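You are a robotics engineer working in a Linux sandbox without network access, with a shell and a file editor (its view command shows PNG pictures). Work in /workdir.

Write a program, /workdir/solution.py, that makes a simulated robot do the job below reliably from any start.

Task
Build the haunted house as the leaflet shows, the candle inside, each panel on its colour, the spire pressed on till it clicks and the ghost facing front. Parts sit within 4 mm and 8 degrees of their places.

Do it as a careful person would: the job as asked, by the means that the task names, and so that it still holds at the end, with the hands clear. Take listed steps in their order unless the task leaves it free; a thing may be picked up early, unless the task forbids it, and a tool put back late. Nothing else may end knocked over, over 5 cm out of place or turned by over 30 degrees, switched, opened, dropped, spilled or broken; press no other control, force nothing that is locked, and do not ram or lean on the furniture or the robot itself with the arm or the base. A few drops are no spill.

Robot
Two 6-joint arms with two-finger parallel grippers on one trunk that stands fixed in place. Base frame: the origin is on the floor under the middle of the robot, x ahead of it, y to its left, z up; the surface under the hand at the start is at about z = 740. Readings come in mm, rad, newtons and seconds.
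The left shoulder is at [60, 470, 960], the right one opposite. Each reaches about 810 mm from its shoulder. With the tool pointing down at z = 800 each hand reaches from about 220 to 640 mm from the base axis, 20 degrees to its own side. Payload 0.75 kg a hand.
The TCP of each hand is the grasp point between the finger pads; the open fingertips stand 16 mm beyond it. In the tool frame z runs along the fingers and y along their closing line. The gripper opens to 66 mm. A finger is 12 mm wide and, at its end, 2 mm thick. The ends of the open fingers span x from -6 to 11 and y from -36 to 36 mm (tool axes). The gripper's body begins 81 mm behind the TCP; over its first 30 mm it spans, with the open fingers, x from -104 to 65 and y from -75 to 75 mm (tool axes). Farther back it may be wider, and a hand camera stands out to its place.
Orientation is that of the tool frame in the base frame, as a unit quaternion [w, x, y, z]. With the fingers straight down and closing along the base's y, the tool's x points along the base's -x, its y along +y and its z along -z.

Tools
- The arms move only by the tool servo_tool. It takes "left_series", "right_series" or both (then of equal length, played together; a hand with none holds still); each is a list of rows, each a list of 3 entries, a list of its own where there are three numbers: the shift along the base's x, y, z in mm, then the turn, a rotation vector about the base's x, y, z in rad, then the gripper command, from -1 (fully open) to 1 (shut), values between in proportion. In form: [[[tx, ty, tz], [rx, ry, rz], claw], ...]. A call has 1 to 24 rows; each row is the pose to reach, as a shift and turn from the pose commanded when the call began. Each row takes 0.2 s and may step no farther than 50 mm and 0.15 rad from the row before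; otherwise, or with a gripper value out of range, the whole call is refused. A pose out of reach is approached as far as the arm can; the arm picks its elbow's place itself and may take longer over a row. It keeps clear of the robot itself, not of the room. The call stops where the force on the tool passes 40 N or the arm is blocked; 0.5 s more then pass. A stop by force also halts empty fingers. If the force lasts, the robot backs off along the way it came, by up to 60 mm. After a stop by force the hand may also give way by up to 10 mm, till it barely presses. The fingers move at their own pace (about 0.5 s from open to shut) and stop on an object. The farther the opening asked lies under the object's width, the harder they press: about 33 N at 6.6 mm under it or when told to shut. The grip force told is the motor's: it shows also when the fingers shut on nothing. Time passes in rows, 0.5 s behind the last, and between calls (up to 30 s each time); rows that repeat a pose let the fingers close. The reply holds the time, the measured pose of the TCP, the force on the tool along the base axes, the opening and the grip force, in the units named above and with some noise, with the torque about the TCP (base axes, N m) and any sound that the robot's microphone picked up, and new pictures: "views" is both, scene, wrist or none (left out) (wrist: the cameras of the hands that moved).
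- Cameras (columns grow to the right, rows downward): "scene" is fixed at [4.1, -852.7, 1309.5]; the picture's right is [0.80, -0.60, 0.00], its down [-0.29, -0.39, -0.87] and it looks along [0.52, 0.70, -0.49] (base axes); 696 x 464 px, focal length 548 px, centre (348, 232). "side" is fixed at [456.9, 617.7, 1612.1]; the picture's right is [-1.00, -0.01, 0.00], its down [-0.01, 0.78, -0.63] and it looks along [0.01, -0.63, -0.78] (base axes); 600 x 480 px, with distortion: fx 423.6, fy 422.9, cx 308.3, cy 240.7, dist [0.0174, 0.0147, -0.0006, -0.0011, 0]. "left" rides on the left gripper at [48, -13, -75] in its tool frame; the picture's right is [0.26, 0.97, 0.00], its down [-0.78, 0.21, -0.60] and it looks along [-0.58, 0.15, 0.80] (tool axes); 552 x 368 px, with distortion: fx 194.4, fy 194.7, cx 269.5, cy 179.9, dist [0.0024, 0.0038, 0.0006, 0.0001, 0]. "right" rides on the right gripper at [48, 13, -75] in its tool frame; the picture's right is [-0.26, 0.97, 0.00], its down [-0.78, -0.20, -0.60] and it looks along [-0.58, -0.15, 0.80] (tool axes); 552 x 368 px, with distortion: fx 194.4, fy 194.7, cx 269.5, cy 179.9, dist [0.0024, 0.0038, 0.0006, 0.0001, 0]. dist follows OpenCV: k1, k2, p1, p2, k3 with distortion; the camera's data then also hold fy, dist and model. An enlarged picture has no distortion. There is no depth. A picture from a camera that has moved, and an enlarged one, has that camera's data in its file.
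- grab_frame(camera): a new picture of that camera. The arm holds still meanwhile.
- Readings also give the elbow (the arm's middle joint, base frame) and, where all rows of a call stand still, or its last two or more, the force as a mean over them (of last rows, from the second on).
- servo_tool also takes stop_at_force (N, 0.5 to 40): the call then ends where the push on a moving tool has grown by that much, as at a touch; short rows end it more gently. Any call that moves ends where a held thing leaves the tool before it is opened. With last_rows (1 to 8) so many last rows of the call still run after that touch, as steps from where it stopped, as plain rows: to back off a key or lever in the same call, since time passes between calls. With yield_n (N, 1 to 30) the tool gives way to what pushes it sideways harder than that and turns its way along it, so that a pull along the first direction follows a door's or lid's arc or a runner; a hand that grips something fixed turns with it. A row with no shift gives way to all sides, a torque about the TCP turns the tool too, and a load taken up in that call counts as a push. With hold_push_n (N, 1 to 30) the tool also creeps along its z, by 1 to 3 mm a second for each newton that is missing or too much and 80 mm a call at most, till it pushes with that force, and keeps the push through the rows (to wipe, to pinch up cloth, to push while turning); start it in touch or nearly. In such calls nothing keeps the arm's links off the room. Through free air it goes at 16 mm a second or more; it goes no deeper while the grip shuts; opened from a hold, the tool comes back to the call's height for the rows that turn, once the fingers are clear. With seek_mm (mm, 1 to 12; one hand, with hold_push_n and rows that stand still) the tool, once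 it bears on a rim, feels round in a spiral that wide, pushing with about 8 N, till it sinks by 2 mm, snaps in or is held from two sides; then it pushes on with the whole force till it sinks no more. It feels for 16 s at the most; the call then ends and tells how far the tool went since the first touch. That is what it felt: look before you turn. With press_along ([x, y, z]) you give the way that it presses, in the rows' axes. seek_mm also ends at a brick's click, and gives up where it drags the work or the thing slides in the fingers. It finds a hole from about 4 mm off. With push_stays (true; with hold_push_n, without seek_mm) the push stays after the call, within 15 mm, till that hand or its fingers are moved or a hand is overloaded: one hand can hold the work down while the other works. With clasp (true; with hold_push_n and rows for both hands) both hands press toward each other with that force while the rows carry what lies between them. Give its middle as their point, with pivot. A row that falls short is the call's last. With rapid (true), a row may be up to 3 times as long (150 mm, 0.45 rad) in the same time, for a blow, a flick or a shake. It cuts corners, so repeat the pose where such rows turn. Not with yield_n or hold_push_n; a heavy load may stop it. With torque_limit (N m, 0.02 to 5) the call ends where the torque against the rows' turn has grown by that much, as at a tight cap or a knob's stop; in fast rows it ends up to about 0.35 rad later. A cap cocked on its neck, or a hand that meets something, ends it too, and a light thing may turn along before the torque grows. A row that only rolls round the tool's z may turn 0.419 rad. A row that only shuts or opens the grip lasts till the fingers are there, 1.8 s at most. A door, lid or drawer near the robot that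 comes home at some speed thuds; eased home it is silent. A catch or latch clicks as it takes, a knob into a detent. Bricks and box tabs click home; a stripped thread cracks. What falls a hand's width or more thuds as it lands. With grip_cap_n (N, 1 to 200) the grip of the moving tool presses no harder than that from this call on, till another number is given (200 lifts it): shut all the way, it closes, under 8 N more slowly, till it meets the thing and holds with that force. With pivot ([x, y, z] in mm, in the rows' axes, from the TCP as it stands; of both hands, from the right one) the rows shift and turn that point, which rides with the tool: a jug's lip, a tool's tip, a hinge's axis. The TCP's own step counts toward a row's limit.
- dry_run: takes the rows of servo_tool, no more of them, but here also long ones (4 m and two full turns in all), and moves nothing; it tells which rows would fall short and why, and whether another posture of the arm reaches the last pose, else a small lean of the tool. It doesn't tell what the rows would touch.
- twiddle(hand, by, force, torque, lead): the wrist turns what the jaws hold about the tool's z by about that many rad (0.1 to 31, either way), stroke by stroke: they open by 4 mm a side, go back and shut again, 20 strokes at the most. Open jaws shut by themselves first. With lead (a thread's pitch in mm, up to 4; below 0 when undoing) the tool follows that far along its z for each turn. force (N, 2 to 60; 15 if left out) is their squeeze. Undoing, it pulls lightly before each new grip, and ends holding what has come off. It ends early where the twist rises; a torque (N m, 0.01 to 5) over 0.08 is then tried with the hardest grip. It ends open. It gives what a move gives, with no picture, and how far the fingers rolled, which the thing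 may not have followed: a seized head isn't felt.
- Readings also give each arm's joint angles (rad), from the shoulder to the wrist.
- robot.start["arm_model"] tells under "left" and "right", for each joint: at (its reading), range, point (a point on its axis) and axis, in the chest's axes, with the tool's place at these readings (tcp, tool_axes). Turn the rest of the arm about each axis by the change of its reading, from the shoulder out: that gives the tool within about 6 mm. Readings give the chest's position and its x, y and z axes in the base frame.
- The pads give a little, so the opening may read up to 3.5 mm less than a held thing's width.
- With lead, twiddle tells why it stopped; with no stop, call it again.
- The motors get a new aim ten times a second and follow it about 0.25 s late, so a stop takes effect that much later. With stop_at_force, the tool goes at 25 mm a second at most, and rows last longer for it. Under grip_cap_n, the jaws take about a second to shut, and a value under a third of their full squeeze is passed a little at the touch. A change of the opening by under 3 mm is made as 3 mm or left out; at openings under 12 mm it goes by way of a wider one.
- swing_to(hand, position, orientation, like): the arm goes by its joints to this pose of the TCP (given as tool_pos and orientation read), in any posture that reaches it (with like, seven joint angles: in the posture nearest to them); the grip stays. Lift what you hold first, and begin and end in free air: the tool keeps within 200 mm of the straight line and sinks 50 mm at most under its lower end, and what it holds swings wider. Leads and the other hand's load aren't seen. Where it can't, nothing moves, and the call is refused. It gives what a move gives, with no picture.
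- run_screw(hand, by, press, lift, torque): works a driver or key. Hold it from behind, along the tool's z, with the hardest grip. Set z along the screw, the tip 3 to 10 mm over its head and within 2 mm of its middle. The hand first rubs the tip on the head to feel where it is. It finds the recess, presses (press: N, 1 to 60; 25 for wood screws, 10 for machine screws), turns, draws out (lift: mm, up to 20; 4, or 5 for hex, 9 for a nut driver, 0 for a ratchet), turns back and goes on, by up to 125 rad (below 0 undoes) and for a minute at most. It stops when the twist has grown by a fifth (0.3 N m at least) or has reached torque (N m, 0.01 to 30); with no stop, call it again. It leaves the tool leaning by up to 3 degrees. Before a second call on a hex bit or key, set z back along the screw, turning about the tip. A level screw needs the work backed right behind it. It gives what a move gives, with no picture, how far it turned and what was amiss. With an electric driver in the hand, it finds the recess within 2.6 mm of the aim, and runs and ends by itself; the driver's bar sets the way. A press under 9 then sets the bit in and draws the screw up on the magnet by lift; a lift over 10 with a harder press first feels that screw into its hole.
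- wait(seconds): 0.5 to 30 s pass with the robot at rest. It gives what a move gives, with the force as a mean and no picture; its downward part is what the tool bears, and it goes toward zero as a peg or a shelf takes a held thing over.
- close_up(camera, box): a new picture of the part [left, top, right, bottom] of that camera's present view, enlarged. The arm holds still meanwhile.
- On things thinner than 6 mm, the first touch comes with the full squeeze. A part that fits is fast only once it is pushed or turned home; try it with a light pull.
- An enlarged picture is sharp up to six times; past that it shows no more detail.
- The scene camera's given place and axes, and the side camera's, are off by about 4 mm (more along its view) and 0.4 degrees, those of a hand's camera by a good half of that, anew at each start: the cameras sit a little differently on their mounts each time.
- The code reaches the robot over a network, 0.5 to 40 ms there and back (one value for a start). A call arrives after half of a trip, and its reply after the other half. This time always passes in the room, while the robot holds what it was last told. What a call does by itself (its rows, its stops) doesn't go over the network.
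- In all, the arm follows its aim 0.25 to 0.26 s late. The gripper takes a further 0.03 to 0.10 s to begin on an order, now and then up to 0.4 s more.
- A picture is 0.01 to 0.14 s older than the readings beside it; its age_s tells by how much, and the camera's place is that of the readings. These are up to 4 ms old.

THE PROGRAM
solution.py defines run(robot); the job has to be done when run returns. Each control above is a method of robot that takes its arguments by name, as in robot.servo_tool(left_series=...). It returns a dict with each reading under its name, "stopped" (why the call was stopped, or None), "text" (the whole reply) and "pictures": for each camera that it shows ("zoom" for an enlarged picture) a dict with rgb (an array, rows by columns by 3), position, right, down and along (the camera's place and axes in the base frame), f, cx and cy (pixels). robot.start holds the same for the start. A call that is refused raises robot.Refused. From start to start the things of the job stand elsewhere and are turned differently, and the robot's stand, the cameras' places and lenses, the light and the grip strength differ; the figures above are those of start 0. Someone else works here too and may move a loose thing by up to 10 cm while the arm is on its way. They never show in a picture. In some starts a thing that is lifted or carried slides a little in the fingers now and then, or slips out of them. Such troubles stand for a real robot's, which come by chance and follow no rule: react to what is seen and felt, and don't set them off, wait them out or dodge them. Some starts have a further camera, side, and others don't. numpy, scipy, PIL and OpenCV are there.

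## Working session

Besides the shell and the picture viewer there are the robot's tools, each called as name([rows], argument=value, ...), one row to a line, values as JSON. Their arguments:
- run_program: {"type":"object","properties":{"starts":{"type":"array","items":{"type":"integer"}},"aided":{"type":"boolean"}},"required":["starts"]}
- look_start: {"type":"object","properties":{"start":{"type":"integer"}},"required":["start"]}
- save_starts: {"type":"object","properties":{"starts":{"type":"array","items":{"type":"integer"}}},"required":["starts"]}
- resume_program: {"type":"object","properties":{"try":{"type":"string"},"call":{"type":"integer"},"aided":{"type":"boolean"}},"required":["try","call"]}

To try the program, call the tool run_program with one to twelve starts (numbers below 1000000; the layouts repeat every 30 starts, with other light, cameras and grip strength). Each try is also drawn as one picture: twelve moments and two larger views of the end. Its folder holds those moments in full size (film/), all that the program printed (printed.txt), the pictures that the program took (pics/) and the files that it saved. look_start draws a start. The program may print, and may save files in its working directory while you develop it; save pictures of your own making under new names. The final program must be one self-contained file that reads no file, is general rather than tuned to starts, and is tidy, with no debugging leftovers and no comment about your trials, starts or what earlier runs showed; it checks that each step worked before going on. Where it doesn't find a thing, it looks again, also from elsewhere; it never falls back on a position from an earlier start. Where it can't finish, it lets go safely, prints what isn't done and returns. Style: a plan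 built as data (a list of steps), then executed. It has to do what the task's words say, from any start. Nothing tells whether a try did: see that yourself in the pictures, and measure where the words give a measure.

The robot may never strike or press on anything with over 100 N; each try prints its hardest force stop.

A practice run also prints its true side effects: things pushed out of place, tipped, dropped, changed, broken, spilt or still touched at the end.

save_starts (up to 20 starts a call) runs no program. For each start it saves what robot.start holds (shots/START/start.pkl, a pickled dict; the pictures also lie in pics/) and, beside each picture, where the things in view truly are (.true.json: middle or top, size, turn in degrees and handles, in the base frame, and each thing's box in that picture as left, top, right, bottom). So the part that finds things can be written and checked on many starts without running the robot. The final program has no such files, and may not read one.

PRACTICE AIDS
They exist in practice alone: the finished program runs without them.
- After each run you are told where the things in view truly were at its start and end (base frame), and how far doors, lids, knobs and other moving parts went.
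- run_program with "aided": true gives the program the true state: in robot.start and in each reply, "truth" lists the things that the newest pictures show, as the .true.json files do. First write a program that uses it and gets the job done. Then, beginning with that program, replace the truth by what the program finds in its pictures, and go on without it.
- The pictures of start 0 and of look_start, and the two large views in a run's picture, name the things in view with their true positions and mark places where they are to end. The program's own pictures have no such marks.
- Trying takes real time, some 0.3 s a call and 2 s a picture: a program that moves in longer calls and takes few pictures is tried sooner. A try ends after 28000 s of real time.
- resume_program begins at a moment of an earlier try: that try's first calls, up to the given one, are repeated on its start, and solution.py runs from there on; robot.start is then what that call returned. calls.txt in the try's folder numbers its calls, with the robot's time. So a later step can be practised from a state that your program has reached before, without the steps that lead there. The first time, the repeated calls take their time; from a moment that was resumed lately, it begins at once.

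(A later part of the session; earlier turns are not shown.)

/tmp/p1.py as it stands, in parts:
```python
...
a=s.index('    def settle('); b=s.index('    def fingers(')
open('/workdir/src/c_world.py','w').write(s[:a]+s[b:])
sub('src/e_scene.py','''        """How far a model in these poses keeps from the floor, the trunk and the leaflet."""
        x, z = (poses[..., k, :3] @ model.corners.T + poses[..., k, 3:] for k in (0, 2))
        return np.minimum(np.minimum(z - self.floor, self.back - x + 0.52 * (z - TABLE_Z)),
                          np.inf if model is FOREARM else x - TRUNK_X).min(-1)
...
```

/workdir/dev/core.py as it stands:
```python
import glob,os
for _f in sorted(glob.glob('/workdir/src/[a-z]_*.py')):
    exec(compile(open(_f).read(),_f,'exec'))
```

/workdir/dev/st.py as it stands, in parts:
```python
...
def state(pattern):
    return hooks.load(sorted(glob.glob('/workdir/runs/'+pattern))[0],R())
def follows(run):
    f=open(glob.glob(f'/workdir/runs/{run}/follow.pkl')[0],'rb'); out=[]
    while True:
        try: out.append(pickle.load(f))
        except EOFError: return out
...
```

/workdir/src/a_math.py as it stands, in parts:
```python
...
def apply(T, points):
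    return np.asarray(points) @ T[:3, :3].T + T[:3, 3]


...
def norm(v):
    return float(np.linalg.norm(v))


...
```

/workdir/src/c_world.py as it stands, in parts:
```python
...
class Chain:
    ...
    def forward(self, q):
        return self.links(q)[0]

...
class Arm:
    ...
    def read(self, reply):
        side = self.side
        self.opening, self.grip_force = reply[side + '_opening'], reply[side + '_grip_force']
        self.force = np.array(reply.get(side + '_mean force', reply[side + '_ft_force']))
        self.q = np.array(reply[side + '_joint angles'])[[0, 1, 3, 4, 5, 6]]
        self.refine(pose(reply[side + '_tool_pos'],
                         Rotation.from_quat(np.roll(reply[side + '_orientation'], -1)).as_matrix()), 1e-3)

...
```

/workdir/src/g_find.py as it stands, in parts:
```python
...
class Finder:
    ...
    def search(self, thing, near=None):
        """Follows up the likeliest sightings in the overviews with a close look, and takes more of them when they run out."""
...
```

```bash
cd /workdir && cat dev/hooks.py dev/st.py dev/dbg.py dev/t57.py dev/build.py; ls runs | tail -15; awk '/===== install fence 2/,0' runs/026_start118/log.txt | cut -c1-200 | head -90
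```

```text
"development logging: wraps the classes in the namespace g"
import time,pickle,os,cv2,numpy as np
def install(g,truth=None):
    t0=time.time(); log=open('log.txt','w'); st=dict(n=0,pic=None,im=None); os.makedirs('fit',exist_ok=True)
    np.set_printoptions(precision=1,suppress=True,linewidth=200)
    def L(*a): print('%4d'%(time.time()-t0),*a,file=log,flush=True)
    g['L']=L; Scene,Arm,gap,inverse=g['Scene'],g['Arm'],g['gap'],g['inverse']
    def wrap(cls,name,after=None,before=None):
        f=getattr(cls,name)
        def w(self,*a,**k):
            if before: before(self,*a,**k)
            r=f(self,*a,**k)
            if after: after(r,self,*a,**k)
            return r
        setattr(cls,name,w)
    def pic(p,sc,arm,points=None):
        st['n']+=1; p.n=st['n']; p.im=cv2.resize(p.rgb[:,:,::-1],None,fx=1.5,fy=1.5,interpolation=cv2.INTER_CUBIC); cv2.imwrite('fit/%03d.jpg'%p.n,p.im)
        pickle.dump(dict(rgb=cv2.imencode('.png',p.rgb)[1],f=p.f,centre=p.centre,T=p.pose,side=arm.side,hands={a.side:(a.pose,a.opening,a.q) for a in sc.arms},things={t.name:t.pose for t in sc.present()}),open('fit/%03d.pkl'%p.n,'wb'))
    wrap(Scene,'picture',pic)
    def fit(f,sc,p,t,laden=False):
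        L('  p%d %s %s sh %.2f n %d su %.0f'%(p.n,p.arm.side[0],t.name,f.share,f.count,f.surprise),gap(t.pose,f.pose)*[1,1,1,57,57,57])
        if f.edges is not None:
            u,_,_=f.edges.drawn(p,inverse(p.pose)@f.pose)
            for q,ok in zip((u+.5)*1.5-.5,f.good): cv2.circle(p.im,(int(q[0]*16),int(q[1]*16)),14,(0,255,0) if ok else (0,0,255),-1,cv2.LINE_AA,4)
        cv2.putText(p.im,'%d %s %s %.2f'%(p.n,p.arm.side[0],t.name,f.share),(4,20+20*getattr(p,'k',0)),0,.7,(255,0,255),2); p.k=getattr(p,'k',0)+1
        cv2.imwrite('fit/%03d.jpg'%p.n,p.im)
    wrap(Scene,'fit',fit)
    def moved(r,a,reply):
        a.calls=getattr(a,'calls',0)+1
        if a.stopped: L('  STOP',a.side,a.stopped)
        for line in reply['text'].split('\n'):
            if 'sound' in line.lower() or 'click' in line.lower() or 'thud' in line.lower(): L('  SOUND',line[:200])
    def moved0(a,reply):
        if reply['stopped']: L('  STOP',a.side,reply['stopped'],'opening',reply[a.side+'_opening'],a.pose[:3,3])
        for line in reply['text'].split('\n'):
            if any(w in line.lower() for w in('sound','click','thud','hear')): L('  SOUND',line[:200])
    wrap(Arm,'moved',None,moved0)
    rec=open('follow.pkl','wb'); f0=Arm.follow
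    def follow(a,path,free=True,push=np.zeros(3),rest=1):
        q0,l0,bs=a.q.copy(),a.lag(),0; r=f0(a,path,free,push,rest)
        pickle.dump(dict(side=a.side,q0=q0,lag0=l0,path=np.array(path),q=a.q,lag=a.lag(),shift=bs,band=a.band(a.q),free=free,push=push,held=a.held and a.held.name,w=a.chain.weight(a.q),t=time.time()-t0,force=a.force),rec); rec.flush()
        return r
    Arm.follow=follow
    return wrap,L

class Counted:
    "counts the calls, for resuming"
    def __init__(s,robot,n=0): s.__dict__.update(robot=robot,n=n,start=robot.start,Refused=robot.Refused)
    def __getattr__(s,k):
        f=getattr(s.robot,k)
        def w(*a,**kw):
            s.n+=1
            return f(*a,**kw)
        return w

import sys,types,traceback
def as_module(g):
    m=types.ModuleType('hh'); m.__dict__.update(g); sys.modules['hh']=m
    for v in g.values():
        if isinstance(v,type) and v.__module__==g['__name__']: v.__module__='hh'
def dump(name,robot,obj):
    class P(pickle.Pickler):
        def persistent_id(s,o): return 'robot' if o is robot else None
    os.makedirs('state',exist_ok=True)
    P(open('state/%04d_%s.pkl'%(robot.n,name.replace(' ','_')),'wb')).dump(obj)
def load(path,robot):
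    class U(pickle.Unpickler):
        def persistent_load(s,k): return robot
    robot.n=int(os.path.basename(path)[:4])
    return U(open(path,'rb')).load()
def main(g,robot,run,resume):
    wrap,L0=install(g); robot=Counted(robot); as_module(g); B=g['Builder']; gap,inverse=g['gap'],g['inverse']; t0=time.time()
    def L(*a):
        if a[0]=='=====':
            dump(a[1]+'_'+a[2],robot,a[3]); a=a[:3]+(robot.n,'cpu',int(time.process_time()))
        L0(*a)
    g['L']=L
    wrap(g['Finder'],'search',lambda r,f,t,near=None:L('search',t.name,r))
    def installed(r,b,step):
        t=b.scene.things[step.part]; S=b.base.pose@b.seats[t]
        L('PLACED',t.name,min((gap(T,S)*[1,1,1,57,57,57] for T in t.model.alike(t.pose,180)),key=lambda x:np.abs(x[3:]).sum()))
    wrap(B,'install',installed)
    if resume:
        import glob
        off=lambda f:sum(np.abs(a.q-np.array(robot.start[a.side+'_joint angles'])[[0,1,3,4,5,6]]).sum() for a in load(f,robot).scene.arms)
        resume=min([f for p in resume.split(',') for f in glob.glob('/workdir/runs/'+p)],key=off); L0('resume',resume,off(resume))
        b=load(resume,robot); fresh=g['kit']()
        for n,t in b.scene.things.items(): t.model=g['ghost_model'](bool(t.model.turns)) if n=='ghost' else fresh[n]
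        b.handler.vantages={t:[] for t in b.scene.things.values()}
        b.seats={b.scene.things[s.part]:g['flat_pose'](*s.seat[:3],s.seat[3]*g['DEG']) for s in g['PLAN'] if s.seat}
        g['Builder']=lambda robot,plan:b
        k=[(s.action+'_'+s.part).replace(' ','_') for s in g['PLAN']].index(os.path.basename(resume)[5:-4]); g['PLAN']=g['PLAN'][k:k+int(open('/workdir/dev/nsteps').read())]
    try: run(robot)
    except Exception:
        L(traceback.format_exc()); print(traceback.format_exc()[-600:])
    L('END',robot.n,'cpu',int(time.process_time())); print('time',int(time.time()-t0),'cpu',int(time.process_time()))
"load a dumped state offline"
from dbg import *
import core,hooks,sys,types
sys.modules['hh']=core
class R:
    class Refused(Exception): pass
def state(pattern):
    return hooks.load(sorted(glob.glob('/workdir/runs/'+pattern))[0],R())
def follows(run):
    f=open(glob.glob(f'/workdir/runs/{run}/follow.pkl')[0],'rb'); out=[]
    while True:
        try: out.append(pickle.load(f))
        except EOFError: return out
core.L=lambda *a:None
from core import *
import pickle,time
np.set_printoptions(precision=2,suppress=True,linewidth=200)
def draw(pic,fits,k=2):
    im=cv2.resize(pic.rgb[:,:,::-1],None,fx=k,fy=k,interpolation=cv2.INTER_CUBIC)
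    for f in fits:
        if f.edges is None: continue
        u,_,_=f.edges.drawn(pic,inverse(pic.pose)@f.pose)
        for p,g in zip((u+.5)*k-.5,f.good): cv2.circle(im,(int(p[0]*16),int(p[1]*16)),7*k,(0,255,0) if g else (0,0,255),-1,cv2.LINE_AA,4)
    return im
def wire(im,pic,T,solids,col=(255,255,0),k=2,allv=False):
    view=inverse(pic.pose)@T; eye=inverse(view)[:3,3]
    for s in solids:
        fc=np.einsum('ijk,ik->ij',s.normals,unit(eye-s.ends[:,0]))
        m=((fc[:,0]>0)!=(fc[:,1]>0))|((fc.min(1)>0)&((s.normals[:,0]*s.normals[:,1]).sum(1)<0.8))
        for a,b in apply(view,s.ends[m]):
            if a[2]<3 and b[2]<3: continue
            if a[2]<3: a=b+(a-b)*(b[2]-3)/(b[2]-a[2])
            if b[2]<3: b=a+(b-a)*(a[2]-3)/(a[2]-b[2])
            u=np.clip((pic.pixels(np.array([a,b]))+.5)*k-.5,-3e4,3e4)
            cv2.line(im,tuple((u[0]*16).astype(int)),tuple((u[1]*16).astype(int)),col,1,cv2.LINE_AA,4)
    return im
class Still:
    "a saved picture with a fixed pose"
    def __new__(cls,d):
        p=Picture.__new__(StillPic); p.rgb=d['rgb']; p.f=d['f']; p.centre=d['centre']; p.size=np.array(p.rgb.shape[1::-1])
        p.plain=p.rgb.astype(np.float32); p.log=np.log(cv2.GaussianBlur(p.plain,(0,0),.6)+BLACK_LEVEL); p.soft=cv2.blur(p.log,(5,5)); p.T=d['T']; p.d=d; return p
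class StillPic(Picture):
    @property
    def pose(self): return self.T
def keep(sc,pic,name,**more):
    return dict(name=name,rgb=pic.rgb,f=pic.f,centre=pic.centre,T=pic.pose,side=pic.arm.side,hands={a.side:(a.pose,a.opening) for a in sc.arms},q=pic.arm.q,**more)
def truth(robot,name,k=0):
    return [t for t in robot.start['truth'] if name in t['name']][k]
def saved(run,n):
    import types
    d=pickle.load(open(glob.glob(f'/workdir/runs/{run}/fit/{n:03d}.pkl')[0],'rb')); d['rgb']=cv2.imdecode(d['rgb'],1); p=Still(d); p.arm=types.SimpleNamespace(balance=np.zeros(3))
    p.hands=[(None,T,fingers_model(round(o)) if h==d['side'] else hand_model(round(o))) for h,(T,o,q) in d['hands'].items()]
    return p
from dbg import *
K=kit()
def test(run,n,name,side,ref=None):
    p=saved(run,n); d=p.d; H=d['hands'][side][0]; T0=d['things'][name] if ref is None else H@ref
    others=[(None,T,K[k]) for k,T in d['things'].items() if k!=name]+p.hands
    SL=np.array([1.0,0.15,1.0,0.4*DEG,2*DEG,0.4*DEG])
    def fit(T,scale):
        A=adjoint(inverse(T)@H@pose(PAD)); C=A@np.diag((SL*scale)**2+GRIPPED**2*.3)@A.T
        return p.fit([(np.eye(4),K[name])],T,C,lambda T:others)
    def rel(T): return to_twist(pose(-PAD)@inverse(H)@T@inverse(T0)@H@pose(PAD))*[1,1,1,57,57,57]
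    t=time.time()
    for s in (1,4,10):
        f=fit(T0,s); print(n,'scale',s,'%.2f'%f.share,f.count,int(f.surprise),rel(f.pose))
    R=[]
    for x,z,a in itertools.product((-8,0,8),(-8,0,8),(-24,-12,0,12,24)):
        T=H@pose(PAD)@from_twist(np.array([x,0,z,0,a*DEG,0]))@pose(-PAD)@inverse(H)@T0
        f=fit(T,3); R.append((f.share,f.count,rel(f.pose)))
    for r in sorted(R,key=lambda r:-r[0])[:5]: print('   %.2f'%r[0],r[1],r[2])
    print(time.time()-t)
    return inverse(H)@T0
ref=test('024_start61',157,'orange panel','left')
for n in (158,159,161): test('024_start61',n,'orange panel','left',ref)
"build.py final | dev | resume RUNDIR STATEFILE : writes solution.py"
import sys,glob,re
mode=sys.argv[1]
src=''.join(open(f).read() for f in sorted(glob.glob('/workdir/src/[a-z]_*.py')))
if mode=='final':
    src=re.sub(r'^ *L\(.*\)\n','',src,flags=re.M)
else:
    src+='''

import sys; sys.path.insert(0,'/workdir/dev')
import hooks
_run=run
def run(robot):
    hooks.main(globals(),robot,_run,%r)
'''%(sys.argv[2] if mode=='resume' else None)
compile(src,'solution.py','exec'); open('/workdir/solution.py','w').write(src); print(len(src.split('\n')),'lines')
025_start97
025_start98
025_start99
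026_start106
026_start108
026_start109
026_start111
026_start112
026_start113
026_start114
026_start115
026_start117
026_start118
026_start119
026_start124
1883 ===== install fence 2 789 cpu 86
1883 route fence 2 3.2 [('left', array([325., -54., 772.]))]
1894   p231 l panel rack sh 0.94 n 313 su 0 [ 0.2 -0.   0.3  0.1 -0.1  0. ]
1894   p231 l fence 2 sh 0.98 n 107 su 0 [ 0.1  0.4 -0.1 -0.1 -0.3 -0.1]
1896   p232 l panel rack sh 0.98 n 214 su 0 [-0.1  0.3  0.   0.   0.   0.1]
1896   p232 l fence 2 sh 0.97 n 137 su 1 [ 0.2 -0.2 -0.1  0.3 -0.1 -0.1]
1898   p233 l panel rack sh 0.94 n 199 su 0 [-0.2  0.2  0.3  0.  -0.  -0.1]
1898   p233 l fence 2 sh 0.93 n 137 su 0 [ 0.2 -0.2 -0.1  0.1 -0.1  0.1]
1900 reach miss [-0.5  1.1 -0.4] [-0.1 -0.1 -0.2]
1902 grip 5.1 [-0.5  0.  -0.4 -0.  -0.2  0. ]
1904 lifted [-0.2  0.  29.1] [-0.7  0.  -2.8]
1905   p234 l fence 2 sh 0.59 n 91 su 2 [-1.4  0.4  0.5 -0.   1.7  0.2]
1905   p234 l fence 2 sh 0.63 n 91 su 1 [-1.6  1.1  0.7  0.9  1.9  0.3]
1905   p234 l fence 2 sh 0.64 n 86 su 0 [-1.9  3.3 -1.5  4.2  2.9  0.6]
1924   p235 r base sh 0.99 n 456 su 1 [ 0.7  0.2 -0.2  0.1  0.1 -0. ]
1924   p235 r fence 2 sh 0.94 n 144 su 1 [ 0.4  0.5  0.6  0.  -0.6  0. ]
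1924   p236 l base sh 1.00 n 137 su 0 [ 0.5  0.   0.1 -0.  -0.  -0. ]
1924   p236 l fence 2 sh 0.89 n 91 su 1 [ 0.   0.3 -0.3  0.2 -0.4 -0.2]
1927 miss 16 [ -1.4  -0.4 -16.6] [ 0.2  0.2 -0.1]
1929   p237 r base sh 0.99 n 417 su 0 [-0.2 -0.1 -0.   0.1  0.  -0. ]
1929   p237 r fence 2 sh 0.89 n 149 su 0 [ 0.1 -0.  -0.1 -0.2 -0.  -0.1]
1929   p237 r fence 2 sh 0.89 n 150 su 0 [ 0.1 -0.  -0.1 -0.3  0.  -0.2]
1929   p237 r fence 2 sh 0.89 n 150 su 0 [ 0.1  0.  -0.1 -0.3  0.  -0.2]
1930   p238 l base sh 1.00 n 118 su 0 [-0.1  0.1 -0.2  0.   0.1 -0. ]
1930   p238 l fence 2 sh 0.93 n 91 su 0 [ 0.  -0.  -0.   0.1 -0.1 -0.1]
1930 miss 10 [ -0.6   1.9 -12.7] [0.7 0.3 0.2]
1931 miss 6 [-0.2  0.6 -8.1] [ 0.1 -0.   0.1]
1932 miss 3 [ 1.5 -1.4  0.4] [-0.5 -0.3  0.1]
1937 miss 16 [ -0.3  -1.  -14.4] [-0.3 -0.1 -0.1]
1938   p239 r base sh 0.99 n 388 su 0 [-0.   0.1  0.   0.   0.   0. ]
1938   p239 r fence 2 sh 0.85 n 137 su 3 [ 0.9 -0.9 -1.  -2.9 -1.7  0. ]
1938   p239 r fence 2 sh 0.86 n 137 su 0 [ 0.9 -0.9 -0.9 -3.2 -1.6 -0.1]
1938   p239 r fence 2 sh 0.85 n 134 su 0 [ 0.9 -0.9 -1.  -3.2 -1.6 -0.1]
1939   p240 l base sh 1.00 n 119 su 0 [ 0.5  0.1  0.1 -0.  -0.  -0. ]
1939   p240 l fence 2 sh 0.91 n 88 su 2 [-0.3  0.2 -0.5 -0.  -0.3  0.1]
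1939 miss 10 [-1.1  1.1 -6.5] [2.6 1.7 0. ]
1941 miss 6 [-1.1  0.3 -4.6] [ 0.  -0.1  0. ]
1943 miss 3 [ 1.5  1.4 -5.7] [ 0.2 -0.1  0. ]
1946 miss 16 [  1.1  -1.9 -10.4] [-0.4 -0.1  0.3]
1948   p241 r base sh 0.96 n 360 su 0 [-0.4 -0.1 -0.1  0.   0.   0. ]
1948   p241 r fence 2 sh 0.90 n 145 su 0 [-0.1  0.2 -0.6 -0.2  0.  -0.1]
1948   p241 r fence 2 sh 0.90 n 145 su 0 [-0.1  0.3 -0.7 -0.4  0.2 -0.2]
1948   p241 r fence 2 sh 0.89 n 137 su 0 [ 0.2  0.7 -0.9 -0.  -0.3 -0. ]
1949   p242 l base sh 0.97 n 118 su 1 [ 0.6  0.  -0.1  0.  -0.  -0.1]
1949   p242 l fence 2 sh 0.87 n 70 su 0 [-0.1  0.  -0.2  0.1 -0.1  0. ]
1949 miss 10 [ 0.   0.7 -6.9] [0.4 0.1 0. ]
1951 miss 6 [-0.7 -0.1 -5.6] [-0.1 -0.1 -0.1]
1952 miss 3 [-2.2  2.7 -8.4] [0.4 0.4 0.1]
1954 miss 16 [  1.1   0.4 -19.1] [0.4 0.  0.1]
1956   p243 r base sh 0.99 n 353 su 0 [-0.2 -0.1 -0.   0.   0.   0. ]
1956   p243 r fence 2 sh 0.93 n 156 su 1 [-0.3  0.2 -0.7 -0.1  0.2  0.1]
1957   p244 l base sh 1.00 n 122 su 0 [ 0.4 -0.  -0.  -0.   0.  -0.1]
1957   p244 l fence 2 sh 0.92 n 95 su 0 [ 0.1 -0.  -0.   0.1 -0.1 -0. ]
1957 miss 10 [ -1.4   1.9 -14.8] [ 0.7  0.1 -0.1]
1958 miss 6 [ 0.3 -1.7 -0.6] [-0.2  0.1 -0.1]
1959 miss 3 [ 0.4 -1.8 -0.6] [-0.3  0.1  0.1]
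1962 miss 16 [ 2.2 -2.5 -7.5] [-0.7 -0.6 -0. ]
1964   p245 r base sh 0.96 n 336 su 0 [-0.1 -0.  -0.   0.   0.   0. ]
1964   p245 r fence 2 sh 0.91 n 154 su 0 [ 0.   0.3 -0.4 -0.   0.1 -0.1]
1964   p246 l base sh 1.00 n 125 su 1 [ 0.6  0.2 -0.   0.   0.  -0.1]
1964   p246 l fence 2 sh 0.93 n 90 su 0 [-0.1  0.  -0.   0.1 -0.1  0. ]
1964 miss 10 [ 0.7 -1.3 -9.5] [-0.4 -0.1  0. ]
1966 miss 6 [ 2.3 -4.   1.7] [-0.9 -0.4  0.1]
1968 miss 3 [-1.1  1.9 -6.2] [ 0.3  0.2 -0.3]
1969 TROUBLE the fence 2 does not go in
1969 route fence 2 3.9 [('left', array([325., -54., 772.]))]
1978   p247 r base sh 0.94 n 231 su 1 [ 0.5 -0.3  0.1 -0.1 -0.1 -0.1]
1978   p247 r fence 2 sh 0.98 n 101 su 1 [-0.6  1.2 -0.1  1.2  0.7 -0.2]
1978   p248 l base sh 1.00 n 143 su 0 [ 0.4 -0.3  0.1 -0.   0.  -0.1]
1978   p248 l fence 2 sh 0.86 n 90 su 0 [ 0.1 -0.3  0.1  0.1  0.   0.1]
1980 miss 16 [ -0.2  -1.2 -16.4] [ 0.1 -0.2 -0. ]
1982   p249 r base sh 0.98 n 222 su 0 [ 0.1 -0.1  0.1 -0.  -0.  -0. ]
1982   p249 r fence 2 sh 0.97 n 86 su 1 [ 0.4  0.3  0.6  0.1 -0.  -0.2]
1982   p250 l base sh 0.97 n 115 su 1 [-0.   0.6 -0.   0.   0.   0.1]
1982   p250 l fence 2 sh 0.93 n 91 su 1 [-0.1 -0.1 -0.1  0.1 -0.1  0.1]
1982 miss 10 [ -0.4   1.9 -11. ] [0.2 0.3 0.2]
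1984 miss 6 [ 1.4 -0.4 -6.8] [ 0.1 -0.2 -0.1]
1985 miss 3 [-1.1 -0.5 -3.8] [ 0.1  0.1 -0.1]
1987 miss 16 [  0.7  -1.  -13.1] [-0.3 -0.3 -0.1]
1989   p251 r base sh 0.89 n 196 su 0 [-0.2 -0.3  0.1 -0.  -0.  -0. ]
1989   p251 r fence 2 sh 0.95 n 62 su 0 [-0.1  0.4 -0.   0.1  0.  -0. ]
1989   p252 l base sh 0.94 n 109 su 0 [-0.1  0.3 -0.   0.   0.   0. ]
1989   p252 l fence 2 sh 0.94 n 74 su 0 [ 0.  -0.2 -0.   0.   0.   0.1]
1989 miss 10 [ 1.  -1.5 -4.6] [-0.6 -0.1  0. ]
1990 miss 6 [ 1.4 -0.8 -5.5] [-0.3 -0.3 -0. ]
1991 miss 3 [ 0.7 -1.9 -0.3] [-0.4 -0.2  0. ]
1994 miss 16 [ -0.5  -0.3 -14.7] [-0.3 -0.  -0. ]
1995   p253 r base sh 0.95 n 221 su 0 [ 0.1 -0.3 -0.  -0.  -0.  -0. ]
1995   p253 r fence 2 sh 0.94 n 86 su 0 [ 0.5 -0.4 -0.4 -0.3 -0.1 -0.1]
1996   p254 l base sh 0.98 n 118 su 1 [ 0.2  0.5  0.1  0.  -0.   0.1]
```

```bash
cd /workdir && awk '/===== install fence 2/,0' runs/026_start118/log.txt | cut -c1-200 | sed -n '90,150p'; cat dev/t56.py; cat dev/t63.py; cat src/a_math.py | sed -n 1,110p
```

```text
1996   p254 l base sh 0.98 n 118 su 1 [ 0.2  0.5  0.1  0.  -0.   0.1]
1996   p254 l fence 2 sh 0.91 n 75 su 1 [-0.2  0.3 -0.2 -0.  -0.   0.1]
1996 miss 10 [  0.4   0.8 -12.2] [ 0.3 -0.2  0.2]
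1997 miss 6 [-1.5  3.4 -6.9] [0.5 0.2 0.2]
1998 miss 3 [ 0.3  1.7 -3.5] [0.1 0.2 0.2]
2001 miss 16 [ -0.8   1.8 -19. ] [0.4 0.2 0.1]
2003   p255 r base sh 0.95 n 214 su 0 [-0.1 -0.2 -0.  -0.  -0.  -0.1]
2003   p255 r fence 2 sh 0.92 n 80 su 0 [-0.1  0.3  0.1  0.1  0.1 -0.1]
2004   p256 l base sh 0.96 n 116 su 0 [ 0.   0.3 -0.1  0.   0.   0.1]
2004   p256 l fence 2 sh 0.93 n 75 su 0 [-0.1 -0.1 -0.   0.  -0.   0.1]
2004 miss 10 [ 0.9 -0.8 -6.5] [-0.3 -0.2  0.2]
2005 miss 6 [ 0.8 -1.4 -6.2] [-0.4 -0.1  0.2]
2006 miss 3 [ 0.3 -0.7 -6.1] [-0.1  0.  -0. ]
2010    at 0 left [0.4 0.1 4. ] [-0.2  0.1  3.5]
2012    at 0 left [ 0.9 -0.4  1.4] [-1.7  4.8  4.4]
2015    at 0 left [ 0.8 -0.6  1.2] [ 3.3 -5.1 14. ]
2021   p257 r base sh 0.86 n 166 su 0 [ 0.  -0.2 -0.  -0.  -0.  -0.1]
2021   p257 r fence 2 sh 0.21 n 32 su 3 [0.8 0.  1.4 0.8 1.6 1.3]
2022   p258 l base sh 0.99 n 78 su 1 [-0.4  0.9 -0.1  0.   0.   0.1]
2022   p258 l fence 2 sh 0.63 n 141 su 7 [-1.8  2.6 -0.3 -1.  -2.2  0.2]
2022 PLACED fence 2 [ 1.5 -2.   0.5  0.8  1.6 -0.1]
2022 ===== inspect base 884 cpu 92
2031   p259 l base sh 0.94 n 125 su 1 [-1.  -0.  -0.   0.   0.1 -0. ]
2031   p259 l candle sh 0.00 n 0 su 0 [0. 0. 0. 0. 0. 0.]
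2031   p259 l post 1 sh 0.83 n 18 su 0 [ 0.1 -0.3  0.1 -0.  -0.   0. ]
2031   p259 l post 2 sh 0.00 n 0 su 0 [0. 0. 0. 0. 0. 0.]
2031   p259 l post 3 sh 0.95 n 60 su 0 [ 0.1 -0.1  0.   0.   0.  -0. ]
2031   p259 l post 4 sh 0.97 n 29 su 0 [ 0.4  0.   0.   0.  -0.   0. ]
2031   p259 l yellow panel sh 0.00 n 0 su 0 [ 0.2 -0.4  0.  -0.2 -0.1  0. ]
2031   p259 l green panel sh 0.00 n 0 su 0 [0. 0. 0. 0. 0. 0.]
2031   p259 l orange panel sh 0.00 n 0 su 0 [0. 0. 0. 0. 0. 0.]
2031   p259 l purple panel sh 0.00 n 0 su 0 [0. 0. 0. 0. 0. 0.]
2031   p259 l ceiling sh 0.00 n 0 su 0 [0. 0. 0. 0. 0. 0.]
2031   p259 l roof sh 0.91 n 115 su 2 [ 0.5  0.2 -0.5 -0.   0.1  0.2]
2031   p259 l spire sh 0.00 n 0 su 0 [0. 0. 0. 0. 0. 0.]
2031   p259 l pumpkin sh 0.86 n 12 su 0 [-0.1 -0.   0.1  0.   0.   0. ]
2031   p259 l ghost sh 0.00 n 0 su 0 [0. 0. 0. 0. 0. 0.]
2031   p259 l tree sh 0.93 n 137 su 0 [ 0.  -0.2  0.  -0.  -0.1 -0.1]
2031   p259 l fence 1 sh 0.74 n 84 su 0 [ 0.  -0.2  0.2  0.   0.1  0. ]
2031   p259 l fence 2 sh 0.00 n 0 su 0 [0. 0. 0. 0. 0. 0.]
2035   p260 l base sh 0.99 n 321 su 1 [ 0.5 -0.6  0.4 -0.1 -0.   0.1]
2035   p260 l candle sh 0.00 n 0 su 0 [0. 0. 0. 0. 0. 0.]
2035   p260 l post 1 sh 1.00 n 20 su 0 [ 0.1 -0.   0.   0.  -0.   0. ]
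2035   p260 l post 2 sh 0.00 n 0 su 0 [0. 0. 0. 0. 0. 0.]
2035   p260 l post 3 sh 0.93 n 13 su 0 [ 0.  -0.1  0.   0.  -0.  -0. ]
2035   p260 l post 4 sh 0.00 n 0 su 0 [0. 0. 0. 0. 0. 0.]
2035   p260 l yellow panel sh 0.73 n 5 su 1 [ 0.5 -0.9  0.1 -0.5 -0.2  0. ]
2035   p260 l green panel sh 0.00 n 0 su 0 [0. 0. 0. 0. 0. 0.]
2035   p260 l orange panel sh 0.00 n 0 su 0 [0. 0. 0. 0. 0. 0.]
2035   p260 l purple panel sh 0.00 n 0 su 0 [0. 0. 0. 0. 0. 0.]
2035   p260 l ceiling sh 0.00 n 0 su 0 [0. 0. 0. 0. 0. 0.]
2035   p260 l roof sh 0.99 n 158 su 0 [ 0.   0.1  0.2  0.1 -0.1  0.1]
2035   p260 l spire sh 1.00 n 36 su 0 [ 0.2 -0.2  0.2 -0.1 -0.   0. ]
2035   p260 l pumpkin sh 1.00 n 49 su 0 [-0.1  0.1 -0.1 -0.1  0.1 -0.1]
2035   p260 l ghost sh 0.00 n 0 su 0 [0. 0. 0. 0. 0. 0.]
2035   p260 l tree sh 0.93 n 67 su 0 [ 0.1 -0.   0.   0.1 -0.1 -0. ]
2035   p260 l fence 1 sh 0.97 n 45 su 0 [ 0.  -0.1  0.  -0.  -0.  -0. ]
2035   p260 l fence 2 sh 0.55 n 6 su 0 [-0.1 -0.   0.1  0.1 -0.   0. ]
2042   p261 r base sh 1.00 n 173 su 1 [ 0.7  0.5 -0.2 -0.   0.  -0.2]
2042   p261 r candle sh 0.00 n 0 su 0 [0. 0. 0. 0. 0. 0.]
2042   p261 r post 1 sh 0.00 n 0 su 0 [0. 0. 0. 0. 0. 0.]
from st import *
import sys
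np.set_printoptions(precision=1,suppress=True,linewidth=200)
F=follows(sys.argv[1]); a,b=map(float,sys.argv[2:4])
for f in F:
    if a<=f['t']<=b and len(f['path'])<12:
        print('%4d'%f['t'],f['side'][0],'move',(f['path'][-1]-f['q0'])*1e3,'err',(f['q']-f['path'][-1])*1e3,'lag',f['lag']*1e3)
        last=f
print(last['band']*1e3,last['q'].round(2).tolist())
import re,glob,sys,numpy as np
for pat in sys.argv[1:]:
    P=[];F=[];N=[]
    for run in glob.glob('/workdir/runs/'+pat):
        seq=[]
        for l in open(run+'/log.txt'):
            m=re.search(r' miss 3 \[(.*?)\]',l)
            if m: seq.append(np.array(m[1].split(),float)[:2])
            if ('PLACED' in l or 'TROUBLE' in l or ' route ' in l) and seq:
                F.append(seq[0]); P+=list(zip(seq,seq[1:])); N.append(len(seq)); seq=[]
    P=np.array(P);F=np.array(F)
    print(pat,'n',len(F),'first rms',np.sqrt((F**2).sum(1).mean()).round(2),'retry rms',np.sqrt((P[:,1]**2).sum(1).mean()).round(2),'slope',((P[:,0]*P[:,1]).sum()/(P[:,0]**2).sum()).round(2),np.bincount(N))
    P=[];F=[];N=[]
    for run in glob.glob('/workdir/runs/'+pat):
        seq=[]
        for l in open(run+'/log.txt'):
            m=re.search(r' reach miss \[(.*?)\]',l)
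            if m: seq.append(np.array(m[1].split(),float))
            if (' grip ' in l or 'TROUBLE' in l or ' route ' in l) and seq:
                F.append(seq[0]); P+=list(zip(seq,seq[1:])); N.append(len(seq)); seq=[]
    P=np.array(P);F=np.array(F)
    print('  reach','n',len(F),'first rms',np.sqrt((F**2).sum(1).mean()).round(2),'retry rms',np.sqrt((P[:,1]**2).sum(1).mean()).round(2),'slope',((P[:,0]*P[:,1]).sum()/(P[:,0]**2).sum()).round(2),np.bincount(N))
"""Builds the haunted house kit with two soft arms and their hand cameras.

Every thing is modelled as convex solids. Their outlines are fitted to the hand cameras' pictures,
and one Kalman filter holds the things' poses together with the arms' calibration. The job itself
is the list PLAN at the end of this file. Lengths are in mm, angles in rad unless named degrees.
"""
import contextlib
import functools
import heapq
import itertools
from dataclasses import dataclass

import cv2
import numpy as np
from scipy.spatial import ConvexHull
from scipy.spatial.transform import Rotation

DEG = np.pi / 180
UP = np.array([0.0, 0.0, 1.0])


class Trouble(Exception):
    """A step did not work out."""


class Stuck(Exception):
    """The job cannot go on."""


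class NoWay(Trouble):
    """No hand can take a thing to where it is wanted."""


class Lost(Trouble):
    """A thing is not where it is believed to be."""

    def __init__(self, thing):
        super().__init__(f'the {thing.name} is not where it was')
        self.thing = thing


# ---------------------------------------------------------------- poses

def rot_x(a):
    c, s = np.cos(a), np.sin(a)
    return np.array([[1, 0, 0], [0, c, -s], [0, s, c]])


def rot_y(a):
    c, s = np.cos(a), np.sin(a)
    return np.array([[c, 0, s], [0, 1, 0], [-s, 0, c]])


def rot_z(a):
    c, s = np.cos(a), np.sin(a)
    return np.array([[c, -s, 0], [s, c, 0], [0, 0, 1]])


def rotation(vector):
    return cv2.Rodrigues(np.asarray(vector, float))[0]


def rotvec(R):
    return Rotation.from_matrix(R).as_rotvec()


def pose(p=(0, 0, 0), R=np.eye(3)):
    T = np.eye(4)
    T[:3, :3], T[:3, 3] = R, p
    return T


def flat_pose(x, y, z, yaw=0.0):
    return pose((x, y, z), rot_z(yaw))


def flat_poses(places, yaws):
    T = np.tile(np.eye(4), (len(places), 1, 1))
    T[:, :3, 3] = places
    T[:, 0, 0] = T[:, 1, 1] = np.cos(yaws)
    T[:, 1, 0], T[:, 0, 1] = np.sin(yaws), -np.sin(yaws)
    return T


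def inverse(T):
    return pose(-T[:3, :3].T @ T[:3, 3], T[:3, :3].T)


def apply(T, points):
    return np.asarray(points) @ T[:3, :3].T + T[:3, 3]


def raised(T, height):
    return pose(height * UP) @ T


def yaw_of(T):
    return np.arctan2(T[1, 0], T[0, 0])


def from_twist(x):
    return pose(x[:3], rotation(x[3:]))


def to_twist(T):
    return np.r_[T[:3, 3], rotvec(T[:3, :3])]


def gap(A, B):
    """The shift and the turn from pose A to pose B, in the axes they are given in."""
```

```bash
cd /workdir/dev && python t56.py 026_start118 1920 2016
```

```text
1927 l move [ -1.2  21.  -14.1  14.4  -2.    3.6] err [ -1.9  -7.1  12.   -1.4 -10.2   1.1] lag [ 0.6  1.  25.5 -4.6 -5.4 -1.9]
1929 l move [ 1.9 13.1 -3.6  1.4 -4.2 -0.8] err [ 0.1 -8.   5.7  1.4 -7.5 -2. ] lag [-2.4  0.1 19.2 -1.8 -2.7  0.6]
1931 l move [-0.  14.4 -5.8 -1.9  4.3  3.6] err [-0.2 -0.2 -6.9  0.9  5.8 -2. ] lag [-2.6  7.9  6.6  3.   2.4 -5. ]
1932 l move [  0.2   3.5  10.5  -1.  -12.7   2.2] err [ 1.1  7.8 -4.1  0.   6.7 -0.7] lag [-1.4 15.9 -4.6  2.1 11.4 -3.7]
1935 l move [ -1.1 -26.8 -22.7   0.1  39.    0.1] err [ -0.3   3.8 -10.3   0.    3.3   2.6] lag [ 2.2 59.9  3.2  2.1  0.  -0.4]
1937 l move [  0.    4.2  14.7  -0.1 -15.8  -2.7] err [-0.8  1.9  1.7 -0.6  1.3  1.9] lag [ 1.4 10.   1.2  1.4  6.   4.5]
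1937 l move [  0.8   4.    6.9   0.6 -15.8  -1.7] err [-0.1  0.9  5.1 -2.1 -2.3  1.9] lag [-2.6  9.   4.6 -0.7  2.4  4.5]
1941 l move [  -1.6  100.  -196.1    6.5  150.8   -3.4] err [-2.3  5.5 -6.8  2.9  1.3 -2.7] lag [ 0.2 13.8  6.8 -0.4 -2.4 -0.1]
1943 l move [ 2.1 -3.6 12.5 -2.7 -9.3  3.2] err [ 2.4 -5.1  1.   2.6  2.1  1.4] lag [-0.1 52.   0.6  4.7  6.5 -1.6]
1945 l move [ -2.2  -8.4 -37.5  -2.6  48.   -1.4] err [-1.9 -8.3 -5.6  2.7  4.5 -0.1] lag [ 0.6 48.6  8.1  4.7  0.7  2.5]
1946 l move [  1.2   9.   24.3  -2.6 -23.8  -0.4] err [  1.3  -1.2  21.2  -0.8 -13.1  -3.1] lag [-1.2  7.2 20.7  1.2 -8.6 -0.6]
1947 l move [-1.3  4.2 -7.2  0.8 -4.   3.2] err [ 1.3  2.1  4.4 -0.3 -9.   2.7] lag [ 3.8 10.5 17.9 -3.5 -4.6 -0.3]
1951 l move [ -0.8   9.  -14.8  -0.9  12.2  -0.2] err [ -0.6  11.4 -21.3   0.4  12.5   1.1] lag [ 1.9 19.7 -7.8  2.4  8.8 -0.6]
1952 l move [  0.7  -9.4  27.4  -0.3 -20.4  -0.8] err [  0.7  11.  -40.4  -2.9  19.7  -0.6] lag [ -1.8  68.1 -40.7  -0.9  24.    2. ]
1953 l move [  0.  -17.5 -10.2   3.   37.4   1. ] err [  1.3   6.2 -10.8  -2.3   5.6   1.6] lag [-0.5 63.2  3.  -5.6  1.8 -1.4]
1954 l move [ -1.  -13.3  44.8   2.4 -32.5  -1.1] err [  0.6 -13.7  16.6   2.9  -9.8  -1.4] lag [ 3.1 43.2 16.2 -0.3 -5.5  1.2]
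1956 l move [-0.5 16.5 -2.1 -2.9 -7.4  1.6] err [ -1.9  -0.7 -17.5   1.4   5.6  -0.9] lag [ 0.6  7.6 -4.   3.4 10.  -3.9]
1958 l move [  2.4   2.2  25.4  -3.6 -15.8   0.4] err [  0.3   2.   14.4  -3.2 -13.    2. ] lag [-2.2 10.3 13.9 -1.2 -8.6 -1. ]
1959 l move [-0.2  0.1 -8.4  3.3  5.1 -1.7] err [ 0.3 -0.8  9.9 -3.  -5.4 -1.7] lag [-1.9  9.5 23.4 -6.3 -9.1  0.9]
1961 l move [ -0.5   1.  -73.6   3.1  69.    1. ] err [ 0.5 -6.5  0.4  3.   4.1  0.2] lag [-1.4  1.9 13.9 -0.3  0.4 -2.8]
1962 l move [ -0.2  12.1   8.5  -2.9 -18.4   0.3] err [-0.   7.7 13.8  3.  -5.2  0.7] lag [-1.5 16.  13.3  5.  -0.8 -2.2]
1963 l move [  0.1  -5.7   2.2  -3.  -12.8  -0.5] err [ 0.5 -5.1 11.2 -2.   0.2  0.7] lag [-1.  51.9 10.9  0.   4.5 -1.4]
1966 l move [ -0.4   4.5   2.5   1.3 -13.8   0.2] err [  0.9  -3.7  33.8  -1.2 -12.8  -0.3] lag [-0.8  4.7 33.3 -4.5 -8.4 -2.5]
1968 l move [ -0.8   5.5 -27.4   1.3   4.6   0.6] err [ -0.2   1.8 -14.4  -0.6   6.5   5. ] lag [ 2.3 10.1 -0.9 -3.8  2.8  2.5]
1969 l move [  0.2 -13.4 -25.9   0.7  45.4  -5.3] err [ -2.7  -7.9 -14.4  -1.2   4.5  -4.5] lag [-0.4 49.1 -0.8 -4.5  0.7 -1.9]
1976 l move [ 2.7  7.9 14.4  1.3 -4.5  4.6] err [ -2.   11.8 -33.9   1.7  11.7  -1.4] lag [  0.5  20.2 -20.4  -1.6   8.    1.2]
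1980 l move [   2.3  -57.1  162.6   -3.5 -113.8    4.4] err [-2.4 -8.7 16.6  3.7 -6.9 -2.5] lag [-4.9 48.  16.1  5.7 -2.4 -5.4]
1981 l move [ 2.6 13.3 -4.9 -3.7 -8.5  2.8] err [ 1.4 -1.5  1.2 -1.5 -5.9  1.4] lag [-1.1  6.7 14.7  0.6 -1.4 -1.6]
1984 l move [ -2.1  -1.   18.8   3.1 -12.5   1.8] err [ 0.3 -7.3 11.7  3.5 -3.9  1.3] lag [ 2.8 49.4 11.2  0.2  0.6 -1.7]
1985 l move [-0.3 10.  -7.1 -3.5 -3.5 -1.3] err [-1.6 -4.1  5.4 -1.3 -3.2  1. ] lag [ 0.9  4.1 18.9  0.8  1.3  3.6]
1986 l move [  1.6 -10.4 -40.3   1.3  52.6  -1.4] err [ 1.3  0.8  1.6 -1.8 -3.3 -1.4] lag [-1.2 57.4 15.2 -5.1 -6.8  1.2]
1987 l move [ -0.9   2.9  11.1   1.7 -13.2   1.8] err [-1.1  5.1 -0.3  2.2  1.4 -0.2] lag [ 1.4 13.3 -0.8 -1.   5.9 -3.2]
1988 l move [  1.1  -0.5  11.4  -2.3 -17.    0.3] err [ 1.   3.3 11.5 -3.3 -8.7 -0.3] lag [-1.5 16.6 11.1 -1.3 -4.2 -3.3]
1990 l move [ -1.3  -6.    7.1   3.5 -10.8  -1.2] err [ 0.2  1.9 -2.1  2.   6.5  0. ] lag [ 2.7 58.5 -2.6 -1.3 11.1  2.6]
1991 l move [ -0.2   0.9   6.6  -2.  -13.9  -0. ] err [-0.9  1.3  6.4  0.5 -0.1 -1.7] lag [1.6 9.5 5.9 2.5 4.5 0.9]
1992 l move [  0.5 -16.1 -40.7  -0.3  49.2   0.9] err [-0.7 -3.5 -1.8 -0.3  2.9 -1. ] lag [ 0.9 53.1 11.7  1.7 -0.6 -4. ]
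1994 l move [  0.8  10.9   7.1   0.3 -15.7   1. ] err [-0.3  6.5 -8.5 -1.9  6.2  0.1] lag [-2.8 14.7 -9.  -0.2 10.8 -2.9]
1995 l move [  0.3  -1.9  19.5   1.9 -21.8  -0. ] err [ 0.2 -0.3 -7.5  2.9 11.9 -0.3] lag [-2.3 56.3 -8.  -0.4 16.5 -3.2]
1997 l move [ 0.9 12.1 -3.1 -5.5 -5.   4.7] err [  0.2   7.5 -17.9   0.7   0.2  -2.8] lag [-2.3 15.7 -4.4  2.7  4.7 -5.8]
1998 l move [-0.2 -4.9 22.8 -0.6 -7.8  2.8] err [ 3.   2.8 -7.3 -3.2  1.7  0.1] lag [ 0.7 59.6 -7.9 -1.2  6.2 -2.9]
2000 l move [ -3.  -20.1 -21.9   3.3  44.8  -0.6] err [ -2.  -13.7  18.5   3.3 -11.5   1.5] lag [  0.5  42.9  32.2   0.1 -15.1  -1.3]
2001 l move [ 1.6 14.7 -0.5 -3.2 -7.7 -1.8] err [  0.3   2.9 -15.9   0.8   5.6  -1.7] lag [-2.2 11.1 -2.4  2.8 10.2  0.9]
2003 l move [ -0.3   1.5  27.2  -0.8 -21.4   1.8] err [ 0.6  3.3  5.7  0.9 -5.5 -1.9] lag [-1.6 11.5  5.2  3.  -1.  -4.9]
2005 l move [ -0.6  -4.5  10.4  -1.4 -11.8   2.8] err [ 0.9  2.4 -5.6 -0.8  9.8 -2. ] lag [-0.7 59.2 -6.1  1.2 14.3 -5. ]
2006 l move [ -0.9   0.3  10.2   0.8 -17.2   2. ] err [ 0.9 -4.6 -1.5 -1.6  7.2  1.1] lag [ 3.4 52.1 -2.  -4.8 11.7 -1.9]
2010 l move [ -0.6  23.9  16.9   1.5 -41.9  -0.6] err [ -0.9 -15.5  17.8   1.   -9.8  -1.6] lag [ 1.6 -7.2 17.3 -2.3 -5.3 -3.5]
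2012 l move [  1.   16.6 -16.9  -0.9   7.6   1.5] err [-1.4 -6.2  4.8  1.3 -4.6 -1.7] lag [-3.9 -6.4 15.   3.7 -9.3 -4.7]
2015 l move [ 1.4  6.2 -4.8 -1.3  4.6  1.7] err [ 0.6 -4.1  1.3 -4.2 -2.9  2.4] lag [ -1.9 -12.7   8.3  -1.4  -8.8  -0.6]
[[-2.5  8.3 -0.5 -3.2 -3.5 -3. ]
 [ 2.5 56.8 13.5  2.1  4.6  2.6]] [1.09, 1.1, 0.62, 0.04, 1.28, 0.01]
```

```bash
cd /workdir/dev && cat > t64.py <<'E'
from st import *
b=state('026_start118/state/*install_fence_2.pkl'); arms={a.side:a for a in b.scene.arms}
R=[]
for run in sorted(glob.glob('/workdir/runs/02[56]_*')):
    for f in follows(run.split('/')[-1]):
        if f['free'] and len(f['path'])<5 and f['held']:
            c=arms[f['side']].chain; q=f['path'][-1]
            e=apply(c.forward(f['q']),(0,0,35))-apply(c.forward(q),(0,0,35))
            if np.abs(q-f['q0']).max()<0.08: R.append((q[2]-c.lean,q[4],norm(e[:2]),abs(e[2]),abs(q[3]),q[1]))
R=np.array(R); print(len(R))
for k,name,edges in((0,'bend',[.2,.35,.45,.55,.65,.8,1,1.3,2.5]),(1,'pitch',[.2,.35,.5,.7,1,1.3,1.6,2.3])):
    for lo,hi in zip(edges,edges[1:]):
        m=(R[:,k]>=lo)&(R[:,k]<hi)&((R[:,0]>.65)|(k==0))
        if m.any(): print(name,lo,hi,m.sum(),'xy rms %.2f med %.2f  z rms %.2f'%(np.sqrt((R[m,2]**2).mean()),np.median(R[m,2]),np.sqrt((R[m,3]**2).mean())))
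E
python t64.py
```

```text
2482
bend 0.2 0.35 16 xy rms 2.23 med 1.49  z rms 4.96
bend 0.35 0.45 79 xy rms 1.49 med 1.27  z rms 2.57
bend 0.45 0.55 51 xy rms 1.33 med 1.29  z rms 2.12
bend 0.55 0.65 135 xy rms 1.09 med 0.79  z rms 1.90
bend 0.65 0.8 524 xy rms 1.05 med 0.81  z rms 1.50
bend 0.8 1 806 xy rms 1.03 med 0.77  z rms 1.44
bend 1 1.3 386 xy rms 1.01 med 0.79  z rms 1.12
bend 1.3 2.5 485 xy rms 1.16 med 0.91  z rms 1.26
pitch 0.35 0.5 4 xy rms 0.81 med 0.65  z rms 2.52
pitch 0.5 0.7 120 xy rms 1.09 med 0.81  z rms 1.33
pitch 0.7 1 761 xy rms 1.12 med 0.88  z rms 1.37
pitch 1 1.3 820 xy rms 1.07 med 0.81  z rms 1.37
pitch 1.3 1.6 496 xy rms 0.94 med 0.74  z rms 1.36
```

```bash
cd /workdir/dev && cat > t65.py <<'E'
import re,glob,collections,numpy as np,sys
D=collections.defaultdict(list); I=collections.defaultdict(list)
for run in sorted(glob.glob('/workdir/runs/'+sys.argv[1])):
    ls=open(run+'/log.txt').read().split('\n')
    for i,l in enumerate(ls):
        m=re.search(r'PLACED (.*?) \[',l)
        if m:
            name=m[1]; fits=[]
            for k in ls[max(0,i-9):i][::-1]:
                f=re.search(r' p(\d+) . (.*?) sh ([\d.]+) n (\d+)',k)
                if not f: break
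                if f[2]==name: fits.append((int(f[1]),float(f[3]),int(f[4])))
            if len(fits)>=2 and 'INSPECT' not in ' '.join(ls[max(0,i-22):i]): D[re.sub(r' \d','',name).split()[-1]].append((run[-3:],fits[1],fits[0]))
        if 'INSPECT' in l:
            for k,v in eval(l.split('INSPECT')[1]).items(): I[k].append(v)
for n,v in D.items():
    print(n,len(v)); print('  side',[ '%s:%.2f/%d'%(r,a[1],a[2]) for r,a,b in sorted(v,key=lambda x:x[1][1])[:7]]); print('  own ',[ '%s:%.2f/%d'%(r,b[1],b[2]) for r,a,b in sorted(v,key=lambda x:x[2][1])[:7]])
for n,v in I.items(): print(n,len(v),sorted(v)[:6])
E
python t65.py '02[56]_*'
```

```text
candle 24
  side ['t99:0.96/69', '112:0.96/96', '111:0.97/78', '109:0.98/100', '115:0.98/70', '118:0.98/89', '100:0.99/72']
  own  ['118:0.92/76', '103:0.94/76', '117:0.95/80', '102:0.96/68', 't98:0.96/78', '111:0.97/68', '112:0.97/68']
post 96
  side ['t94:0.80/131', 't94:0.85/141', '109:0.87/139', 't91:0.88/160', 't97:0.88/171', '106:0.88/144', '112:0.88/126']
  own  ['109:0.70/46', '117:0.70/58', 't94:0.71/41', 't99:0.74/56', '118:0.76/62', 't91:0.77/55', 't99:0.77/54']
panel 96
  side ['118:0.40/72', '115:0.53/81', '103:0.61/84', 't99:0.78/63', '112:0.83/61', '115:0.83/66', '115:0.83/62']
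  own  ['113:0.28/58', '117:0.77/60', 't92:0.88/14', 't97:0.92/85', '103:0.93/37', '104:0.93/45', '105:0.94/73']
ceiling 24
  side ['t96:0.90/262', '105:0.91/258', '102:0.92/341', 't99:0.93/299', '111:0.93/250', 't91:0.95/298', '113:0.95/293']
  own  ['t91:0.93/207', 't96:0.93/159', '102:0.94/222', '113:0.95/228', '124:0.95/204', '100:0.97/202', 't94:0.97/218']
roof 24
  side ['115:0.88/257', '119:0.91/298', 't92:0.93/288', '109:0.93/200', '118:0.93/259', 't98:0.94/200', 't99:0.94/289']
  own  ['t99:0.75/140', '124:0.75/144', 't96:0.77/125', '106:0.78/131', 't91:0.79/189', '111:0.79/137', '113:0.79/135']
spire 24
  side ['112:0.00/0', 't91:0.87/67', '108:0.88/91', '102:0.91/69', '103:0.94/71', '111:0.94/73', '117:0.94/94']
  own  ['106:0.86/65', '111:0.86/58', '115:0.86/71', '104:0.87/58', '113:0.88/66', 't98:0.89/59', '105:0.91/67']
pumpkin 23
  side ['104:0.00/0', '115:0.00/0', '102:0.62/83', 't91:0.63/88', '106:0.66/80', 't96:0.67/81', 't98:0.68/94']
  own  ['t91:0.70/76', '113:0.71/83', '119:0.71/75', '124:0.73/76', '105:0.76/79', 't94:0.78/80', 't97:0.81/85']
ghost 22
  side ['109:0.65/63', 't98:0.68/75', '117:0.75/73', '104:0.83/65', '111:0.83/106', '119:0.83/63', '102:0.86/101']
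  own  ['111:0.78/91', '102:0.85/113', 't97:0.86/76', 't92:0.87/105', 't96:0.87/98', '103:0.88/76', '108:0.88/90']
tree 22
  side ['t97:0.86/144', '111:0.87/125', '115:0.89/177', '118:0.89/247', 't98:0.90/227', '112:0.90/226', '102:0.91/178']
  own  ['t96:0.51/80', '109:0.52/81', 't98:0.54/60', '119:0.54/50', 't91:0.56/67', 't97:0.58/63', '112:0.59/61']
fence 44
  side ['118:0.21/32', '117:0.55/234', '109:0.56/246', '115:0.63/253', '115:0.63/164', '109:0.69/116', '111:0.71/248']
  own  ['118:0.63/141', '124:0.73/64', '112:0.76/47', 't91:0.83/60', 't97:0.87/66', 't91:0.88/60', '119:0.89/57']
post 2 13 [0.71, 0.8, 0.82, 0.85, 0.88, 0.92]
roof 22 [0.87, 0.89, 0.89, 0.91, 0.91, 0.92]
ghost 19 [0.95, 0.95, 0.97, 0.97, 0.98, 0.98]
fence 2 22 [0.58, 0.67, 0.77, 0.88, 0.89, 0.9]
fence 1 22 [0.65, 0.67, 0.75, 0.75, 0.82, 0.82]
post 4 15 [0.69, 0.76, 0.79, 0.79, 0.82, 0.93]
spire 5 [0.87, 0.88, 0.94, 0.95, 1.0]
tree 22 [0.73, 0.76, 0.88, 0.9, 0.91, 0.91]
post 3 16 [0.84, 0.88, 0.91, 0.92, 0.94, 0.95]
pumpkin 18 [0.88, 0.93, 0.95, 0.96, 0.98, 0.98]
ceiling 19 [0.72, 0.79, 0.81, 0.84, 0.86, 0.95]
post 1 7 [0.83, 0.87, 0.93, 0.98, 1.0, 1.0]
```

```bash
cd /workdir && for r in 117 109 115; do grep -B4 'PLACED fence' runs/026_start$r/log.txt | grep ' fence . sh' | awk -v r=$r '{print r,$2,$3,$5,$7,$9}' | head -4; done
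```

```text
117 p211 r 1 0.88 193
117 p212 l 1 0.95 204
117 p226 l 2 0.55 234
117 p227 r 2 0.98 132
109 p205 l 1 0.69 116
109 p206 r 1 0.91 207
109 p220 l 2 0.56 246
109 p221 r 2 0.96 201
115 p281 r 1 0.63 253
115 p282 l 1 0.90 129
115 p291 r 2 0.63 164
115 p292 l 2 0.99 181
```

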